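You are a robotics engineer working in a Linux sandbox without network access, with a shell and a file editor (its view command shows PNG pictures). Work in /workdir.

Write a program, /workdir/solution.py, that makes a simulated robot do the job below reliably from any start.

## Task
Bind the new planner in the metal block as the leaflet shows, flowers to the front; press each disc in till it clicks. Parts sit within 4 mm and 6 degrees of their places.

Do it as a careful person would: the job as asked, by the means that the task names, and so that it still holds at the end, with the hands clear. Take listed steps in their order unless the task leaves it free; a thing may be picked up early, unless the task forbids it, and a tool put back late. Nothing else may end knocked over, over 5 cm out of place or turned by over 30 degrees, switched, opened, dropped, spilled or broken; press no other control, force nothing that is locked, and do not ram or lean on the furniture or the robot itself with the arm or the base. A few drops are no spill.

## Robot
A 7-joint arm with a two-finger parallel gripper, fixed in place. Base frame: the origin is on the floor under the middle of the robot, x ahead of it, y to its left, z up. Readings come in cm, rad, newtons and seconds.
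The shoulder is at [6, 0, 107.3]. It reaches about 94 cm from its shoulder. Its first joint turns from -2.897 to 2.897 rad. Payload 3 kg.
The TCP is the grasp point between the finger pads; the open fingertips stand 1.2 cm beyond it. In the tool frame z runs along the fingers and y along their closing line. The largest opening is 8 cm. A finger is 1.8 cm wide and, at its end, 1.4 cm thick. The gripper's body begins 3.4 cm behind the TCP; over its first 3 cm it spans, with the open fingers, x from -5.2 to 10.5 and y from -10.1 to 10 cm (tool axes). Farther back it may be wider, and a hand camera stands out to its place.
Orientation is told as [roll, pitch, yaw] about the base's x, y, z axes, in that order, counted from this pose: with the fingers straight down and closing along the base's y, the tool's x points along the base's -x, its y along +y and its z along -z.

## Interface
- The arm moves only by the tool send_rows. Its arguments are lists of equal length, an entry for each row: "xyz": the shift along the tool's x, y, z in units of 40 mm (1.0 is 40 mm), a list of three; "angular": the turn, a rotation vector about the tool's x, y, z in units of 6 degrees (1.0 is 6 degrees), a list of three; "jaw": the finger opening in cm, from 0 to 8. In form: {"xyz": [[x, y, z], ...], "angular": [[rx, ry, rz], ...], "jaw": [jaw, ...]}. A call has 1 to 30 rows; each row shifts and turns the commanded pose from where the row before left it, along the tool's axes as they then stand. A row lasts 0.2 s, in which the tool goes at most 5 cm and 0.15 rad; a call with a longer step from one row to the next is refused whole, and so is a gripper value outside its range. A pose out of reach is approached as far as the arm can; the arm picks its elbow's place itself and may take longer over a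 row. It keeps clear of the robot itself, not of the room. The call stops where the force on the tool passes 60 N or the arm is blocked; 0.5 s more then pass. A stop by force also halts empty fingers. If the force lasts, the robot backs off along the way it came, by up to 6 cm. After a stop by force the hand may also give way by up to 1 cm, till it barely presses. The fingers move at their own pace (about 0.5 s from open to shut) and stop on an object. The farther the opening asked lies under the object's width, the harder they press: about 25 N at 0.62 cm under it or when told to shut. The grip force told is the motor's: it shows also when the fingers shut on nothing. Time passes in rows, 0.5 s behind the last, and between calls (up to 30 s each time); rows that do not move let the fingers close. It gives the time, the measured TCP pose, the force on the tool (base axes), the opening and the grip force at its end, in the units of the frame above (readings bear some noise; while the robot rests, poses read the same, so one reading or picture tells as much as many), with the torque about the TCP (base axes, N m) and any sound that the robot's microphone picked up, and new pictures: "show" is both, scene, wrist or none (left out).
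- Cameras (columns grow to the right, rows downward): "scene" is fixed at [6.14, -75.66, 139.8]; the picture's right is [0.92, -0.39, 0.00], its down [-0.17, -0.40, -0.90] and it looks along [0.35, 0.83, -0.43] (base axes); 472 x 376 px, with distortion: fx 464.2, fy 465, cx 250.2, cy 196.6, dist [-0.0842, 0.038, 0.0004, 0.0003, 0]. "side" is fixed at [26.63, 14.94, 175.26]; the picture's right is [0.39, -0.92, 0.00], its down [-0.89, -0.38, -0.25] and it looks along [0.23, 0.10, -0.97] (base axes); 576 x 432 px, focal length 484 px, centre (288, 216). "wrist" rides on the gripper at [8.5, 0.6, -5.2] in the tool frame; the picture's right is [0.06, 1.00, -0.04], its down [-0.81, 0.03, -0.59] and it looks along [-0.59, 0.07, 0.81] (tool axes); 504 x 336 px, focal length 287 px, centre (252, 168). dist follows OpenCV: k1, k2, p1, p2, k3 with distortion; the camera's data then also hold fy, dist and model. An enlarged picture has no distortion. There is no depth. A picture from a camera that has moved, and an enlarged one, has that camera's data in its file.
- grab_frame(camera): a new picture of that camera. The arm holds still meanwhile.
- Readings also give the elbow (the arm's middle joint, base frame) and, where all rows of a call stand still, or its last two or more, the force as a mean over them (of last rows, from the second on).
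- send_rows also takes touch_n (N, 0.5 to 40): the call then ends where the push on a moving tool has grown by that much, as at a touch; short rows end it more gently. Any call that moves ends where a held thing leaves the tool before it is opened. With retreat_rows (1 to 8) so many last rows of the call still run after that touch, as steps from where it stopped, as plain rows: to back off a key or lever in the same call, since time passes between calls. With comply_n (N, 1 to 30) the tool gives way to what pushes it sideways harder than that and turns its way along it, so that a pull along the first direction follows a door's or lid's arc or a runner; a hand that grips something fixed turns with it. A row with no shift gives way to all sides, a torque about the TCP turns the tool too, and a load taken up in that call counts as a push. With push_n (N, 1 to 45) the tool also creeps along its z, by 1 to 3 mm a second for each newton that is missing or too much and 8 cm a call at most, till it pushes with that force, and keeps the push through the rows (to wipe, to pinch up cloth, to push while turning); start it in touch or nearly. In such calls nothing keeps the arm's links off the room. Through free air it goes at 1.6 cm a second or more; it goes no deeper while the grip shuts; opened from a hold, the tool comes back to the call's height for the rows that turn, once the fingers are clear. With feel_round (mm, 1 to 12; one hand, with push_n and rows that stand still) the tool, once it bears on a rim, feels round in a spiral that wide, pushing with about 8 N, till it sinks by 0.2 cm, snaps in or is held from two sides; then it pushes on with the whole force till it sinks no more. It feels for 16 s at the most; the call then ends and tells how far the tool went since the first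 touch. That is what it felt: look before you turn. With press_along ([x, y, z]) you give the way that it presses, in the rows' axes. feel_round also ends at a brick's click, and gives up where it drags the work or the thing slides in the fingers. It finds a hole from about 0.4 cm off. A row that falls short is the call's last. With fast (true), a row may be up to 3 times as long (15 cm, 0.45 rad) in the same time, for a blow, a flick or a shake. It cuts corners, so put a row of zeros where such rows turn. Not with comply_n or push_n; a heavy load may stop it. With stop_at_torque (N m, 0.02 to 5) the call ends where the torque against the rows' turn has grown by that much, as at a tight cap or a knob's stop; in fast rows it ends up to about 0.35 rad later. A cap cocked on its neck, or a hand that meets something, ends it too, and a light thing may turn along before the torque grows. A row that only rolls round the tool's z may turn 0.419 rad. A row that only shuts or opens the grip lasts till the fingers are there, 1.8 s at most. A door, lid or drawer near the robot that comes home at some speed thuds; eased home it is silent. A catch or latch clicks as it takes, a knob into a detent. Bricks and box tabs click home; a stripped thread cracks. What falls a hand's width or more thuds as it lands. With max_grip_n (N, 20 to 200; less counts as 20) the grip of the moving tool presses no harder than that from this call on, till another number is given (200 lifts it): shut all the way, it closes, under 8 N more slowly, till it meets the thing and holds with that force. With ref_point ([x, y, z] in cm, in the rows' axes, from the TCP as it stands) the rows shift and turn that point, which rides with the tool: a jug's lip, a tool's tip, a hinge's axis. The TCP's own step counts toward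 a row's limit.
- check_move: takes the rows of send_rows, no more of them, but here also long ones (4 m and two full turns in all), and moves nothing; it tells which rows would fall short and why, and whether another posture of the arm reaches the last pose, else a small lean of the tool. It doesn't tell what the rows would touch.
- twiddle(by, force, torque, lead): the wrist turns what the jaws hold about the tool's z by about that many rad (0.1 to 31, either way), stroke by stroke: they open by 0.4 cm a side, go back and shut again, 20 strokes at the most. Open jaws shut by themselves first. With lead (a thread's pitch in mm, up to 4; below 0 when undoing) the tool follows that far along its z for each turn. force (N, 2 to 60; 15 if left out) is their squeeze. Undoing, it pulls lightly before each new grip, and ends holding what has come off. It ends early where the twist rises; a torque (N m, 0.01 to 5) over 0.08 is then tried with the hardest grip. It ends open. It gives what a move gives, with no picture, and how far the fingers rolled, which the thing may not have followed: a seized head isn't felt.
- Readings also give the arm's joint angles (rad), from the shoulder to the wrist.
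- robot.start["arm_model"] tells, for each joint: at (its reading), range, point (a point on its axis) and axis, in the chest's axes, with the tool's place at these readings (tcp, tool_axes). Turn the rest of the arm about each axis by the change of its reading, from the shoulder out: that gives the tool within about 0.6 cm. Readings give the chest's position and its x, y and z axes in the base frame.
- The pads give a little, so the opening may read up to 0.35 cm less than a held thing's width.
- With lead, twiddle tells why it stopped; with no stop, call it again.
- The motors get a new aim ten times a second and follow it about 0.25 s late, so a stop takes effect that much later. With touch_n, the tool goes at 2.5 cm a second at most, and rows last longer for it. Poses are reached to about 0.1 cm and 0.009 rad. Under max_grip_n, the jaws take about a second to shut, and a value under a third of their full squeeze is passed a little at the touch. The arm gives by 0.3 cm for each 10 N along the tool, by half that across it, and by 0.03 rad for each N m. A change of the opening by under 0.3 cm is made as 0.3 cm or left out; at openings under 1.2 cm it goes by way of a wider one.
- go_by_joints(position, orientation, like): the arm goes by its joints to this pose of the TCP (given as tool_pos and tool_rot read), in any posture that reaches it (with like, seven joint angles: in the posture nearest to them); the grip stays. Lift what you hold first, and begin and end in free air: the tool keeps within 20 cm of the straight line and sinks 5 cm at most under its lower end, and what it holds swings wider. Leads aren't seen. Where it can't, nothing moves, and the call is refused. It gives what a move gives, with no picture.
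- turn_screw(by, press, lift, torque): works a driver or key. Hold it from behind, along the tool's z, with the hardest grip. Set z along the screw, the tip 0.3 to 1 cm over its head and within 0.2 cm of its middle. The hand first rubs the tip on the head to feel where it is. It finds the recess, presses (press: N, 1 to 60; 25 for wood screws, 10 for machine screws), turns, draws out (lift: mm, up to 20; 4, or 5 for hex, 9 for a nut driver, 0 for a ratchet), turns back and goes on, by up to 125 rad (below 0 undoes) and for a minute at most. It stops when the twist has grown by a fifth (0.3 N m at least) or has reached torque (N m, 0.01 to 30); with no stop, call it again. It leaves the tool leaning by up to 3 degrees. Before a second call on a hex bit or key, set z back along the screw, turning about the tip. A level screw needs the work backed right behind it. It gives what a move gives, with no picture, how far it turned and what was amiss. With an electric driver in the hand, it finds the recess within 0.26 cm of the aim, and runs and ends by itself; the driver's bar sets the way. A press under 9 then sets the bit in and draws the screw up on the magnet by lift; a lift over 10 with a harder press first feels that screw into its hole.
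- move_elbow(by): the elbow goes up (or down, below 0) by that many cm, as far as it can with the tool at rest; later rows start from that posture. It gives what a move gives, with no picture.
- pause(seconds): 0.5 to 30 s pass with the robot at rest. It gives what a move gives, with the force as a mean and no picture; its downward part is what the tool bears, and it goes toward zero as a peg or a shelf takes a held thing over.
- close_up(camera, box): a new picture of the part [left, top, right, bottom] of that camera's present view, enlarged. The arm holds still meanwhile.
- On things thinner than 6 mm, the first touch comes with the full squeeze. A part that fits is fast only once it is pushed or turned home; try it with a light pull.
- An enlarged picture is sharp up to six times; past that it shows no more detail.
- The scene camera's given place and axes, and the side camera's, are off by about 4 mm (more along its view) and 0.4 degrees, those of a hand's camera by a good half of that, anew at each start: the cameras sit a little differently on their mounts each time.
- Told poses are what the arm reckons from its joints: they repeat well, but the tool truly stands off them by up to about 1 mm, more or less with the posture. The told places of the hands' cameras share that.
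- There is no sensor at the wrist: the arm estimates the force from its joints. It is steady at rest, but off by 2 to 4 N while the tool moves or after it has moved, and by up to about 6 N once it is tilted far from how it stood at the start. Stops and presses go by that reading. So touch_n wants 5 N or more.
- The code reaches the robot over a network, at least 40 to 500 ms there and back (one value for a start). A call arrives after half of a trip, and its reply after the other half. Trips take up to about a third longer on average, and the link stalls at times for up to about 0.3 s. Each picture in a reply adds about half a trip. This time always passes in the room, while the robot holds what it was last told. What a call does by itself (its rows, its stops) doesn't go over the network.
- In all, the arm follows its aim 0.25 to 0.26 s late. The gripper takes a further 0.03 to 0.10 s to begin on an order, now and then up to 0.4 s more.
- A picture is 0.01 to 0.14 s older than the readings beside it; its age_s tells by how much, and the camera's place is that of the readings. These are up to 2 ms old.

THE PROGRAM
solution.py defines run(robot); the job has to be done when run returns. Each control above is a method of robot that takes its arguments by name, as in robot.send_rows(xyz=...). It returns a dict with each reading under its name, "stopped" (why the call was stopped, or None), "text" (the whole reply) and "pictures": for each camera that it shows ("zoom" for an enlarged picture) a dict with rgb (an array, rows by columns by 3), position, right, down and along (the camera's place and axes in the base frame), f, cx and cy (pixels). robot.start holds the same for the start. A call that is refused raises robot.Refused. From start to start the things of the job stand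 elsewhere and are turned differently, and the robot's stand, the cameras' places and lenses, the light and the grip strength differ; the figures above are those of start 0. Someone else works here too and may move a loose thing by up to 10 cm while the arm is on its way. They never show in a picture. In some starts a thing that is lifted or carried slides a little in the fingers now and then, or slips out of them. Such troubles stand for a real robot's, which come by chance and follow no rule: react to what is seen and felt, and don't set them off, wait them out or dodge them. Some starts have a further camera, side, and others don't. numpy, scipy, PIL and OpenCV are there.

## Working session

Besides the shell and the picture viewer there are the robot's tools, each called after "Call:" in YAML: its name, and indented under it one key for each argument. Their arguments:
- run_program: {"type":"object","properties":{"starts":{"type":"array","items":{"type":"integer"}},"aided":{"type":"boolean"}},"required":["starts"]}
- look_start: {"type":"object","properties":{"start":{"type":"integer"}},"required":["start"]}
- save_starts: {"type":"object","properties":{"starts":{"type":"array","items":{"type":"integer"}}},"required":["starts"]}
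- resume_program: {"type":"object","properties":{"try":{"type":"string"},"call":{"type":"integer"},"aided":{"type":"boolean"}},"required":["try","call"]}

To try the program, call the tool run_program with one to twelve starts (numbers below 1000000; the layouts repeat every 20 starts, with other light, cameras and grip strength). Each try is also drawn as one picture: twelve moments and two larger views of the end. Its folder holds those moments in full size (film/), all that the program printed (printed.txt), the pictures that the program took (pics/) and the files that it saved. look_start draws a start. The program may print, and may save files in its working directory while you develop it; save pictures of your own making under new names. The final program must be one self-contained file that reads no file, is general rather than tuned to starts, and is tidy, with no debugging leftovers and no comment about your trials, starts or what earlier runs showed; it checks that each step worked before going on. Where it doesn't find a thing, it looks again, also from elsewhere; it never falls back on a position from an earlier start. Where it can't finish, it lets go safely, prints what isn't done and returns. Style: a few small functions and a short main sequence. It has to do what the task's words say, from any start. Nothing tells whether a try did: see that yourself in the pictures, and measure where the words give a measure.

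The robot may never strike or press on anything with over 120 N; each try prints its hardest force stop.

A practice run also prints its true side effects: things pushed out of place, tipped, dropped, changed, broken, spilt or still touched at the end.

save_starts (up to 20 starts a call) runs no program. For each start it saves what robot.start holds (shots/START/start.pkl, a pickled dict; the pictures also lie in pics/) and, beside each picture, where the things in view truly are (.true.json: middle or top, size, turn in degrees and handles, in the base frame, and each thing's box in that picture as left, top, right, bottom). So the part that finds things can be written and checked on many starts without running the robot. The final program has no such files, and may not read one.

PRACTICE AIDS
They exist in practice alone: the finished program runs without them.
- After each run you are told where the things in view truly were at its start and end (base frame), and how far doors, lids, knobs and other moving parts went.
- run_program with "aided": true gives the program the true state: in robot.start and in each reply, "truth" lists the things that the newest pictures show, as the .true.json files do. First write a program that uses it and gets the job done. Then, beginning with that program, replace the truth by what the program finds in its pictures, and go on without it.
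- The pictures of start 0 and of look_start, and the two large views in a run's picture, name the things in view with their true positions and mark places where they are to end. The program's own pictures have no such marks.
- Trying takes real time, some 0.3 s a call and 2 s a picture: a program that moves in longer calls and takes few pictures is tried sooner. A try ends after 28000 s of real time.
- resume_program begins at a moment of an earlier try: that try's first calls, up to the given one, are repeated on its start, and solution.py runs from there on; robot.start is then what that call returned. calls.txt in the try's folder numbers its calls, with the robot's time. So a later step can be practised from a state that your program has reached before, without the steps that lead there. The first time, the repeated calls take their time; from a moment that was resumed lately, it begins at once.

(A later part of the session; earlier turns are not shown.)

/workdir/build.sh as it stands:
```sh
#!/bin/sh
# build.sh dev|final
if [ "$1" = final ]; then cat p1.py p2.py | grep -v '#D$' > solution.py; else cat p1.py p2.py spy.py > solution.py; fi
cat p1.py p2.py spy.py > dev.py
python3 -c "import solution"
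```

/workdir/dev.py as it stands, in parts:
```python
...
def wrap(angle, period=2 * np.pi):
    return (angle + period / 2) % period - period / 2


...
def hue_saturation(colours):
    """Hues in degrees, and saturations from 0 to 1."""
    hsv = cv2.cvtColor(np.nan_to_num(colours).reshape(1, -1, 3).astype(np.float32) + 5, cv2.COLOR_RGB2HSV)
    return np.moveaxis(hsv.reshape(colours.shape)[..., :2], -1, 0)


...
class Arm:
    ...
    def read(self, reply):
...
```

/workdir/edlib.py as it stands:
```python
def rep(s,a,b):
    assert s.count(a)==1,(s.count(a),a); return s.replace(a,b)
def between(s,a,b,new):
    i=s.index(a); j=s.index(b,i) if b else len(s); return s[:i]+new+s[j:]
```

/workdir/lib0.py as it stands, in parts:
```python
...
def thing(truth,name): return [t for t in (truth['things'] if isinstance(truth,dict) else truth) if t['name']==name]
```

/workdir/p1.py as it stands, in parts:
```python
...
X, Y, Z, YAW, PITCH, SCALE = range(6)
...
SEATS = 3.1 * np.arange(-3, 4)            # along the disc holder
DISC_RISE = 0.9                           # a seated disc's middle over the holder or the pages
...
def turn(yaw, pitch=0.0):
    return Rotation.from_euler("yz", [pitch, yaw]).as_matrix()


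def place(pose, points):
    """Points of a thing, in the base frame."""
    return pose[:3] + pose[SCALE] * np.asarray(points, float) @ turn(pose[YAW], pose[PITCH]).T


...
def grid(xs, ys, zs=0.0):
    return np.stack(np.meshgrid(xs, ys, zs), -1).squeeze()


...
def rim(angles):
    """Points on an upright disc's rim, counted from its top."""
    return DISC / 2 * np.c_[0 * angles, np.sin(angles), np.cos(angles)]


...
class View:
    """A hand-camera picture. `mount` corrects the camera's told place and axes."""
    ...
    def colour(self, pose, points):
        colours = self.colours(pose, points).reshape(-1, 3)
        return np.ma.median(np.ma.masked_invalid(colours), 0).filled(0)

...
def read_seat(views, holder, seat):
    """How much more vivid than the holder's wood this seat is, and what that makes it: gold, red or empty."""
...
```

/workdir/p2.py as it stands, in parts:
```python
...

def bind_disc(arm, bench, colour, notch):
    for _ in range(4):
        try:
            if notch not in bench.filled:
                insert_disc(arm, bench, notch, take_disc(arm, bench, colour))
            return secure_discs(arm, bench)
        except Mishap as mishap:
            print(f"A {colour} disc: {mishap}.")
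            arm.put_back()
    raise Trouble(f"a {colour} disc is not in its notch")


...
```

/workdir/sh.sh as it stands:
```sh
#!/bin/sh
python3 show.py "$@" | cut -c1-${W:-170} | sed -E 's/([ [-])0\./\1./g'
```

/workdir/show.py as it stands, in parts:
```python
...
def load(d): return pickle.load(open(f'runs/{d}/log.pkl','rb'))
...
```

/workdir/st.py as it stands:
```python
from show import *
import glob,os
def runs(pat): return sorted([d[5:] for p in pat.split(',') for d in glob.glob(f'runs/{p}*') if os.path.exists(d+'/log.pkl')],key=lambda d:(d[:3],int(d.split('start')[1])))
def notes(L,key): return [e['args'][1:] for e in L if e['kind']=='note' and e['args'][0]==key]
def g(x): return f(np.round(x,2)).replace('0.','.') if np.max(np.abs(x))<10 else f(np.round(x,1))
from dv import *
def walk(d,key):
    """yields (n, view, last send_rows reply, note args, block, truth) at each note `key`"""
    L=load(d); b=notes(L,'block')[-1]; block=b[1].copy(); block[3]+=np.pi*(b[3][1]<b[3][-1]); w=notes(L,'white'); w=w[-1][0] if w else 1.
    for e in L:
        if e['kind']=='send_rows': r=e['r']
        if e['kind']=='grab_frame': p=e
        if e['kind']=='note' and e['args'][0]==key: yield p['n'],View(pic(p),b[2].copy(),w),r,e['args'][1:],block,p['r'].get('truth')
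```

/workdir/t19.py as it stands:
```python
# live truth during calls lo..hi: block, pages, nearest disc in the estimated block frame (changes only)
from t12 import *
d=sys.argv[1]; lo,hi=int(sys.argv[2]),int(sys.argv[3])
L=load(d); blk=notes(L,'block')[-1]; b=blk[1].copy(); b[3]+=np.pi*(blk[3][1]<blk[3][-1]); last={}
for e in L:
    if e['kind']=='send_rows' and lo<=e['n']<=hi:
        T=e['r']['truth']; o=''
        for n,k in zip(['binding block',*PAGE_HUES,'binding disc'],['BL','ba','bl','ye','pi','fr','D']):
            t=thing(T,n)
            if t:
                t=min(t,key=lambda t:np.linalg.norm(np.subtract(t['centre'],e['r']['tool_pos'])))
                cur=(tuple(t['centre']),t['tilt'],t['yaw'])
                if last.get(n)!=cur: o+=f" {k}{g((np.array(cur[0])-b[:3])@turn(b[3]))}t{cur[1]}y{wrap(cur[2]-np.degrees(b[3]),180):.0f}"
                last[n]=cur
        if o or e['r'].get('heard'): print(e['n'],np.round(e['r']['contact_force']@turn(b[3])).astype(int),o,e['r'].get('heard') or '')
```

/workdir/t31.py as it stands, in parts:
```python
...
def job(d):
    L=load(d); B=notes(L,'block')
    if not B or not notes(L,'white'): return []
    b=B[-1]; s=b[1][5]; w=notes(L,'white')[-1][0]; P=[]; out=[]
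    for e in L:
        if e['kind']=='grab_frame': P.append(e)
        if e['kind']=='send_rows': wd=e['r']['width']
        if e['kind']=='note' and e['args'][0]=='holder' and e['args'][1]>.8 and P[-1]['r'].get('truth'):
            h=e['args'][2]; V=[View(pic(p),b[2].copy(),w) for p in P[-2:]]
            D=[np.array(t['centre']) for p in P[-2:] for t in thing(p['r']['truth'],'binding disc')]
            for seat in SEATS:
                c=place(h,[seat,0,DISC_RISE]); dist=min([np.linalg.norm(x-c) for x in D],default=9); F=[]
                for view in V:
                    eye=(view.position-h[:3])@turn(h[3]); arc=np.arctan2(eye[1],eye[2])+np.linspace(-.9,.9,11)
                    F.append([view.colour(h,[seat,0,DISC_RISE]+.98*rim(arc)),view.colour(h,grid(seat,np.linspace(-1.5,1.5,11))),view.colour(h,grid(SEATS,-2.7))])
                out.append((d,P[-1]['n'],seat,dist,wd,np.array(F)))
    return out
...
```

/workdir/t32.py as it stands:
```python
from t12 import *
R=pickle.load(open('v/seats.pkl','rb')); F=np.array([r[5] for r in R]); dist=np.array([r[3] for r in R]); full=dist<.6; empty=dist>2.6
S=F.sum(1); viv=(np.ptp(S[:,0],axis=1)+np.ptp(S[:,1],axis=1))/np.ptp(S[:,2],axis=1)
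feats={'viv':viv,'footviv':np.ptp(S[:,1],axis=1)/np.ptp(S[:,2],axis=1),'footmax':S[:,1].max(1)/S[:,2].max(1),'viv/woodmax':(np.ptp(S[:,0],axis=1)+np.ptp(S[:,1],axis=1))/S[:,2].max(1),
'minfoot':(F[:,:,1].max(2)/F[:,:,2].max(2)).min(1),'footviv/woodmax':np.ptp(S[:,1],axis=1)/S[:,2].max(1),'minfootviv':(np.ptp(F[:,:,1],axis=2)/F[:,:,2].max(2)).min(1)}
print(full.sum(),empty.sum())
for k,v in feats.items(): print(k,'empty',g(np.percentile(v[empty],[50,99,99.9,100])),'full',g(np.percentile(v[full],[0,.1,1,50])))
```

```bash
cd /workdir && cat >> t32.py <<'E'
for k in (2,3,4,6):
    v=(np.ptp(S[:,0],axis=1)+k*np.ptp(S[:,1],axis=1))/np.ptp(S[:,2],axis=1); print(k,g(v[empty].max()),g(v[full].min()),g(v[full].min()/v[empty].max()))
v=np.sqrt(np.ptp(S[:,0],axis=1)*np.ptp(S[:,1],axis=1))/np.ptp(S[:,2],axis=1); print('geo',g(v[empty].max()),g(v[full].min()),g(v[full].min()/v[empty].max()))
h=wrap(hue_saturation(S[full,0])[0],360); print(g(h[h<17].min()),g(h[h<17].max()),g(h[h>17].min()),g(h.max()))
E
python3 t32.py | tail -6; ./sh.sh 044_start157 470 560 | grep -E "touch|press|DISC|rolled" | grep -v '>' | head -24; python3 t19.py 044_start157 476 492 | cut -c1-200
```

```text
2 2.52 3.36 1.33
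3 3.1 4.15 1.34
4 3.67 4.94 1.34
6 5.01 6.51 1.3
geo .89 1.14 1.28
-15.4 16.1 18. 48.9
471 touch False [-.03 .065 -.001]
473 press False 0 28
476 touch False [.025 .054 -.041]
478 press False 0 40
483 touch False [.019 .092 -.061]
485 press False .12 48
495 touch False [.039 -.058 -.021]
497 press False -.12 48
508 touch False [.027 .09 -.031]
510 press False 0 48
513 touch False [-.025 .297 -.021]
515 press False .25 48
523 touch False [.015 -.168 -.001]
525 press False -.25 48
531 touch False [.021 .449 -.001]
533 press False .4 48
539 touch False [-.004 -.277 -.001]
541 press True -.4 48
476 [-1  0  0]  BL[.09 -.01 -2.71]t0y-0 ba[.11 1.63 1.69]t1y-0 bl[.07 .77 1.99]t0y-0 ye[.11 -.15 1.99]t2y-0 pi[.05 -.87 1.99]t0y-0 fr[.07 -1.65 1.69]t0y-0 D[5.2 .16 8.79]t4y-0 
477 [-1  1 39]  D[5.2 .16 8.79]t5y-0 
478 [-1  0  2]  D[5.2 .16 8.79]t4y-0 
479 [ 1 -1 -1]  D[5.2 0. 11.4]t4y1 
480 [ 0 -1  0]  D[5.3 0.2 11.4]t4y1 
481 [ 0 -1  1]  D[5.1 0.1 11.4]t4y-0 
482 [ 0 -1  0]  D[5.3 0.2 11.4]t4y-0 
483 [ 0 -1  0]  D[5.2 .16 8.79]t4y1 
484 [-1 -2 47]  bl[.13 .85 1.99]t0y-0 D[5.12 .22 8.79]t6y1 
485 [ 1 -1  2]  D[5.18 .3 8.79]t4y1 
486 [ 0 -1  0]  bl[.07 .77 1.99]t0y-0 D[5.3 0.2 11.3]t4y-0 
487 [ 0 -2  0]  D[5.2 -0.1 11.4]t5y1 
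488 [ 0 -2  0]  D[5.2 -0.1 11.4]t5y1 
489 [ 0 -2  0]  D[5.2 -0.1 11.5]t4y1 
490 [ 0 -2  0]  D[5.2 -0.1 11.4]t5y1 
491 [ 0 -2  0]  D[5.2 -0.1 11.5]t5y1 
```

```bash
cd /workdir; cat >> t32.py <<'E'
print(np.histogram(h,np.arange(-16,52,4))[0])
H=wrap(hue_saturation(F[:,:,:2])[0],360); idx=np.flatnonzero(full)
for i in idx[(h>9)&(h<27)][:40]: print(R[i][:2],g(R[i][2]),np.round(H[i]).ravel(),g(wrap(hue_saturation(S[i,0])[0],360)))
E
python3 t32.py | tail -n +15
```

```text
[106 636 359 311 264 341 334   4   4   6   3   1  81 270 254 211]
('024_start211', 209) . [10.  9. 10. 10.] 10.3
('024_start211', 209) 3.1 [10. 11. 11. 13.] 10.7
('024_start211', 209) 9.3 [10. 16. 12. 15.] 11.1
('024_start211', 241) . [10.  9. 10.  9.] 9.91
('024_start211', 241) 3.1 [10. 14. 11. 11.] 10.4
('024_start211', 241) 9.3 [11. 16. 11. 16.] 10.8
('024_start211', 271) . [10.  8. 10. 10.] 10.
('024_start211', 271) 3.1 [10. 14. 10. 13.] 10.2
('024_start211', 271) 9.3 [10. 16. 11. 15.] 10.6
('024_start211', 302) . [10. 10. 11. 11.] 10.3
('024_start211', 302) 3.1 [10. 16. 11. 13.] 10.5
('024_start211', 302) 9.3 [10. 16. 12. 14.] 10.9
('024_start211', 331) . [ 9.  9. 10. 10.] 9.48
('024_start211', 331) 3.1 [10. 12. 11. 12.] 10.7
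('024_start211', 331) 9.3 [11. 14. 11. 14.] 10.7
('024_start211', 360) 3.1 [11. 12. 11. 13.] 10.6
('024_start211', 360) 9.3 [ 9. 14. 11. 13.] 10.3
('024_start211', 389) 9.3 [11. 13. 10. 15.] 10.4
('025_start203', 228) -3.1 [10. 10. 12. 12.] 10.7
('025_start203', 228) . [ 9. 10. 10. 10.] 9.2
('025_start203', 228) 6.2 [10. 16. 10. 18.] 10.1
('025_start203', 261) -3.1 [11.  9. 10. 14.] 10.6
('025_start203', 261) . [ 9. 11. 10.  9.] 9.77
('025_start203', 261) 6.2 [10. 18. 10. 19.] 10.3
('025_start203', 294) -3.1 [10. 10. 10. 13.] 10.1
('025_start203', 294) . [11. 11. 10.  9.] 10.2
('025_start203', 294) 6.2 [10. 14. 12. 16.] 10.8
('025_start203', 324) -3.1 [10.  9. 10. 14.] 10.4
('025_start203', 324) . [10. 10. 11.  9.] 10.7
('025_start203', 324) 6.2 [11. 15. 10. 15.] 10.8
('025_start203', 354) -3.1 [10.  9. 10. 14.] 10.2
('025_start203', 354) . [10. 12. 11. 10.] 10.5
('025_start203', 354) 6.2 [12. 13. 10. 15.] 10.7
('025_start203', 384) -3.1 [10.  9. 11. 13.] 10.5
('025_start203', 384) 6.2 [11. 16. 10. 16.] 10.6
('025_start203', 415) 6.2 [11. 15. 10. 16.] 10.8
('036_start251', 238) 9.3 [10. 14.  9. 13.] 9.09
('039_start264', 205) 9.3 [ 9. 14.  9. 12.] 9.07
('039_start264', 236) -9.3 [10. 13.  9.  9.] 9.15
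('039_start264', 236) -3.1 [10. 10.  9. 10.] 9.66
```

```bash
cd /workdir && sed -i '$d' t32.py && cat >> t32.py <<'E'
for i in idx[(h>12)&(h<34)][:40]: print(R[i][:2],g(R[i][2]),np.round(H[i]).ravel(),g(wrap(hue_saturation(S[i,0])[0],360)),'w',R[i][4],np.round(F[i,:,0]).astype(int).tolist())
E
python3 t32.py | tail -n +16 | cut -c1-130
```

```text
('025_start206', 218) . [35. 39. 33. 38.] 33.8 w 7.96 [[177, 139, 88], [169, 129, 79]]
('028_start226', 235) . [33. 35. 34. 34.] 33.4 w 7.94 [[193, 151, 100], [190, 149, 96]]
('028_start226', 235) 9.3 [34. 22. 33. 21.] 33.6 w 7.94 [[197, 157, 104], [195, 151, 96]]
('028_start226', 264) 9.3 [34. 22. 33. 21.] 33.5 w 7.94 [[214, 169, 109], [191, 147, 94]]
('036_start259', 203) 6.2 [34. 29. 34. 25.] 33.7 w 8.0 [[156, 119, 70], [163, 121, 68]]
('039_start266', 459) 6.2 [44. 10. 16. 10.] 32.6 w 7.95 [[181, 156, 86], [108, 60, 42]]
('039_start266', 479) 6.2 [42. 10. 15. 13.] 30.5 w 8.01 [[164, 136, 72], [103, 52, 36]]
('041_start267', 351) -6.2 [  4.  -8.  20. -11.] 12.3 w 8.0 [[98, 65, 63], [75, 51, 39]]
('041_start267', 357) -6.2 [  6.  -8.  22. -10.] 14.2 w 8.0 [[81, 52, 49], [74, 53, 41]]
('041_start267', 371) -6.2 [  5.  -8.  22. -10.] 14.1 w 8.0 [[83, 53, 50], [81, 56, 42]]
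('041_start267', 387) -6.2 [ 3. -8. 26. -9.] 14.7 w 8.0 [[70, 41, 39], [79, 60, 47]]
('041_start267', 393) -6.2 [ 16. -10.  20. -10.] 18. w 8.0 [[79, 59, 52], [73, 53, 42]]
('041_start267', 415) -6.2 [  9.  -8.  23. -10.] 16.1 w 8.0 [[83, 55, 50], [77, 57, 44]]
('041_start268', 707) -9.3 [23.  4. 21. 12.] 21.9 w 7.99 [[115, 91, 76], [115, 84, 66]]
('041_start268', 721) -9.3 [21.  5. 22. 10.] 21.3 w 7.99 [[101, 79, 67], [106, 79, 64]]
('041_start268', 737) -9.3 [17.  3. 21.  9.] 19. w 7.99 [[111, 83, 72], [111, 82, 66]]
('041_start268', 743) -9.3 [17.  4. 19. 10.] 18. w 7.99 [[122, 91, 79], [114, 83, 68]]
('041_start269', 294) 6.2 [26. 47. 27. 38.] 26.7 w 8.0 [[74, 55, 40], [64, 48, 35]]
('041_start269', 324) 6.2 [22. 47. 22. 41.] 22.1 w 8.0 [[86, 63, 49], [71, 50, 38]]
('041_start269', 353) 6.2 [22. 46. 24. 42.] 22.8 w 8.0 [[82, 58, 45], [73, 52, 37]]
('042_start263', 722) 9.3 [28. 31. 28. 27.] 28. w 7.94 [[108, 90, 74], [78, 59, 44]]
('042_start263', 827) 9.3 [35. 30. 32. 31.] 33.2 w 8.02 [[90, 52, 1], [95, 52, 3]]
('042_start272', 229) 9.3 [35. 26. 33. 23.] 33.9 w 8.0 [[184, 140, 77], [187, 133, 69]]
('043_start265', 258) -6.2 [25. 37. 23. 24.] 24.2 w 8.0 [[103, 79, 62], [71, 52, 40]]
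('043_start265', 290) -6.2 [24. 38. 16. 24.] 20.5 w 7.97 [[107, 82, 65], [90, 66, 57]]
('044_start255', 526) -9.3 [22. 34. 23. 22.] 22.6 w 7.96 [[135, 113, 100], [102, 77, 61]]
```

```bash
cd /workdir && sed -i 's/F.append(\[view.colour(h,\[seat,0,DISC_RISE\]+.98\*rim(arc)),/F.append([max((view.colour(h,[seat+lean,0,DISC_RISE]+.98*rim(arc)) for lean in (-.5,-.25,0,.25,.5)),key=np.ptp),/' t31.py && python3 t31.py 024,025,028,036,039,041,042,043,044 && python3 t32.py | cut -c1-130 | grep -v -E "^(foot|minfoot)"
```

```text
7175
3193 3910
viv empty [1.55 2.25 3.01 3.52] full [2.52 2.81 3.08 5.02]
viv/woodmax empty [.55 .77 1.14 1.31] full [.98 1. 1.1 1.78]
2 4. 3.37 .84
3 4.49 4.15 .92
4 4.98 4.94 .99
6 5.98 6.51 1.09
geo 1.22 1.19 .97
-15.4 11.1 33.4 48.9
[108 686 380 277 241 349 326   0   0   0   0   0  79 264 257 218]
('025_start206', 218) . [35. 39. 33. 38.] 33.8 w 7.96 [[177, 139, 88], [169, 129, 79]]
('028_start226', 235) . [33. 35. 34. 34.] 33.4 w 7.94 [[193, 151, 100], [190, 149, 96]]
('028_start226', 235) 9.3 [34. 22. 33. 21.] 33.6 w 7.94 [[197, 157, 104], [195, 151, 96]]
('028_start226', 264) 9.3 [34. 22. 33. 21.] 33.5 w 7.94 [[214, 169, 109], [191, 147, 94]]
('036_start259', 203) 6.2 [34. 29. 34. 25.] 33.7 w 8.0 [[156, 119, 70], [163, 121, 68]]
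('042_start272', 229) 9.3 [35. 26. 33. 23.] 33.9 w 8.0 [[184, 140, 77], [187, 133, 69]]
```

```bash
cd /workdir && python3 - <<'E'
from edlib import *
s=open('p1.py').read()
s=between(s,'    crown = foot = wood = 0','\n\ndef spot_flat_disc','''    crowns = foot = wood = 0
    for view in views:
        eye = (view.position - holder[:3]) @ turn(holder[YAW])
        crown = [seat, 0, DISC_RISE] + 0.98 * rim(np.arctan2(eye[Y], eye[Z]) + np.linspace(-0.9, 0.9, 11))
        crowns += np.array([view.colour(holder, crown + [lean, 0, 0]) for lean in (0, -0.25, 0.25, -0.5, 0.5)])
        foot += view.colour(holder, grid(seat, np.linspace(-1.5, 1.5, 11)))
        wood += view.colour(holder, grid(SEATS, -2.7))
    vivid = (np.ptp(crowns[0]) + 3 * np.ptp(foot)) / np.ptp(wood)
    hue = wrap(hue_saturation(max(crowns, key=np.ptp))[0], 360)
    return vivid, "empty" if vivid < 3.6 else "gold" if hue > 22 else "red"
''')
open('p1.py','w').write(s)
E
cat > t33.py <<'E'
# read_seat on all logs: presence against truth, colour counts against the step
from t12 import *
import p1
from multiprocessing import Pool
def job(d):
    L=load(d); B=notes(L,'block')
    if not B or not notes(L,'white'): return []
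    b=B[-1]; w=notes(L,'white')[-1][0]; P=[]; out=[]; k=0; hs=[]; old=p1.hue_saturation
    def spy(c): r=old(c); hs.append(float(wrap(r[0],360))); return r
    p1.hue_saturation=spy
    for e in L:
        if e['kind']=='grab_frame': P.append(e)
        if e['kind']=='note' and e['args'][0]=='DISC': k+=1
        if e['kind']=='note' and e['args'][0]=='holder' and e['args'][1]>.8:
            h=e['args'][2]; V=[View(pic(p),b[2].copy(),w) for p in P[-2:]]
            D=[np.array(t['centre']) for p in P[-2:] for t in thing(p['r'].get('truth') or [],'binding disc')]
            for seat in SEATS:
                c=place(h,[seat,0,DISC_RISE]); out.append((d,P[-1]['n'],k,min([np.linalg.norm(x-c) for x in D],default=9),*p1.read_seat(V,h,seat),hs[-1]))
    p1.hue_saturation=old
    return out
if __name__=='__main__':
    with Pool(2) as p: R=sum(p.map(job,runs(sys.argv[1])),[])
    print(len(R),'empty max',max(r[4] for r in R if r[3]>2.6),'full min',min(r[4] for r in R if r[3]<.6))
    print([(r[0],r[1],round(r[6])) for r in R if r[3]<.6 and 12<r[6]<33])
    first={}
    for r in R: first.setdefault(r[0],r[1])
    print('bad first counts',[d for d,n in first.items() if sorted(r[5] for r in R if r[:2]==(d,n))!=['gold']*4+['red']*3])
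E
python3 t33.py 024,025,028,036,039,041,042,043,044
```

```text
7175 empty max 3.0951273 full min 4.152007
[]
bad first counts []
```

```bash
cd /workdir && python3 - <<'E'
from edlib import *
s=open('p2.py').read()
s=rep(s,'''def bind_disc(arm, bench, colour, notch):
    for _ in range(4):''','''def bind_disc(arm, bench, colour, notch):
    for _ in range(6):''')
open('p2.py','w').write(s)
E
./build.sh final; cp p1.py p1_045.py; cp p2.py p2_045.py; wc -l solution.py; grep -n "note(\|#D\|truth\|open(" solution.py; awk 'length>116{print FILENAME": "FNR}' solution.py; python3 -m pyflakes solution.py 2>&1 | head; sed -n '/^# -* a fallen disc/,/^# -* discs/p' solution.py; tail -22 solution.py
```

```text
1007 solution.py
python3.13: No module named pyflakes
# ---------------------------------------------------------------- a fallen disc

TIPPING_PITCH = 0.38                      # the hand leans over the holder
UPRIGHT_PITCH = -0.68                     # a disc that was tipped there then stands upright


def take_by_rim(arm, bench):
    """Lifts a disc that lies flat, so lightly that it can pivot in the fingers. Returns its middle in the hand."""
    disc, size = bench.find_flat_disc(), DISC * bench.scale
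    arm.jaw = size + 1
    for yaw in sorted(azimuth(disc) + np.arange(-1.6, 3.3, 0.3), key=lambda yaw: bench.crowding(disc, yaw))[:6:2]:
        arm.travel(disc, yaw, -20 * UP)
        if not arm.go(disc, yaw, FINGERTIPS - UP, step=0.5, touch_n=8):
            break
    else:
        raise Trouble("a fallen disc lies out of the hand's reach")
    arm.settle(disc, yaw, FINGERTIPS - UP)
    arm.go(disc, yaw, FINGERTIPS + 2 * UP, step=0.15, touch_n=7)
    arm.grip(size - 1.4, max_grip_n=20)
    arm.check_hold(size - 0.6, size + 0.2)
    middle = np.r_[(disc[:3] - arm.tcp) @ arm.axes[:, X], 0, FINGERTIPS[Z] + 0.25]
    arm.go(arm.tcp + 3 * UP, yaw, step=1)
    return middle


def from_empty_end(bench):
    """The yaw that leads along the holder from its emptier end, if the wrist allows, and the first empty seat."""
    seats, holder = bench.find_seats("empty"), bench.holder
    empty = (np.mean(seats, 0) - holder)[:3]
    yaw = min(holder[YAW] + np.r_[0, np.pi], key=lambda yaw: empty @ heading(yaw) + (twist(holder, yaw) / 2) ** 12)
    return yaw, min(seats, key=lambda seat: seat[:3] @ heading(yaw))


def tip_up(arm, bench, middle, along):
    """Sets the held disc's edge on a corner of the holder, and sinks till its other edge rests on the table."""
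    corners = [(bench.holder[:3] + turn(along) @ np.multiply(HOLDER, [-1, side, 0]) * bench.scale / 2,
                along - side * np.pi / 4) for side in (-1, 1)]
    corner, yaw = min(corners, key=lambda corner: bench.crowding(*corner))
    beside = corner - 1.35 * bench.scale * heading(yaw)
    arm.travel(beside + 2 * UP, yaw, middle, TIPPING_PITCH)
    arm.settle(beside + 2 * UP, yaw, middle)
    arm.go(beside - 1.2 * UP, yaw, middle, TIPPING_PITCH, step=0.15, touch_n=30)
    arm.go(beside + 4 * UP, yaw, middle, TIPPING_PITCH, step=1)


def return_to_holder(arm, bench, middle):
    yaw, seat = from_empty_end(bench)
    arm.travel(place(seat, [0, 0, 6]), yaw, middle, UPRIGHT_PITCH)
    for along in (0, 0.12, -0.12, 0.24, -0.24, 0.36, -0.36):
        point = seat[:3] + along * heading(yaw)
        arm.go(point + 1.9 * UP, yaw, middle, UPRIGHT_PITCH, step=1)
        arm.settle(point + 1.9 * UP, yaw, middle)
        if not arm.go(point + 0.5 * UP, yaw, middle, UPRIGHT_PITCH, step=0.1, touch_n=6):
            return arm.release(5.6)
    raise Mishap("it did not enter the holder")


def reach_disc(arm, bench, colour):
    """The seat of a disc of this colour. If the holder has none, a fallen one is stood back in it."""
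    for _ in range(3):
        arm.rise()
        arm.jaw = OPEN
        with suppress(Trouble):
            return bench.find_seats(colour)[-1]
        along, _ = from_empty_end(bench)
        middle = take_by_rim(arm, bench)
        tip_up(arm, bench, middle, along)
        return_to_holder(arm, bench, middle)
    raise Mishap("it did not stay in the holder")


# ---------------------------------------------------------------- discs
            arm.put_back()
    raise Trouble(f"a {colour} disc is not in its notch")


# ---------------------------------------------------------------- the job

def run(robot):
    arm = Arm(robot)
    bench = Bench(arm)
    left = [*PAGE_HUES, *(f"{colour} disc" for colour, _ in DISCS)]
    try:
        bench.measure_block()
        for name, slot in zip(PAGE_HUES, SLOTS):
            bind_page(arm, bench, name, slot)
            del left[0]
        for colour, notch in DISCS:
            bind_disc(arm, bench, colour, notch)
            del left[0]
    except (Trouble, robot.Refused) as trouble:
        print(f"Stopped: {trouble}. Not done: {', '.join(left)}.")
        arm.put_back()
    arm.rise()
```

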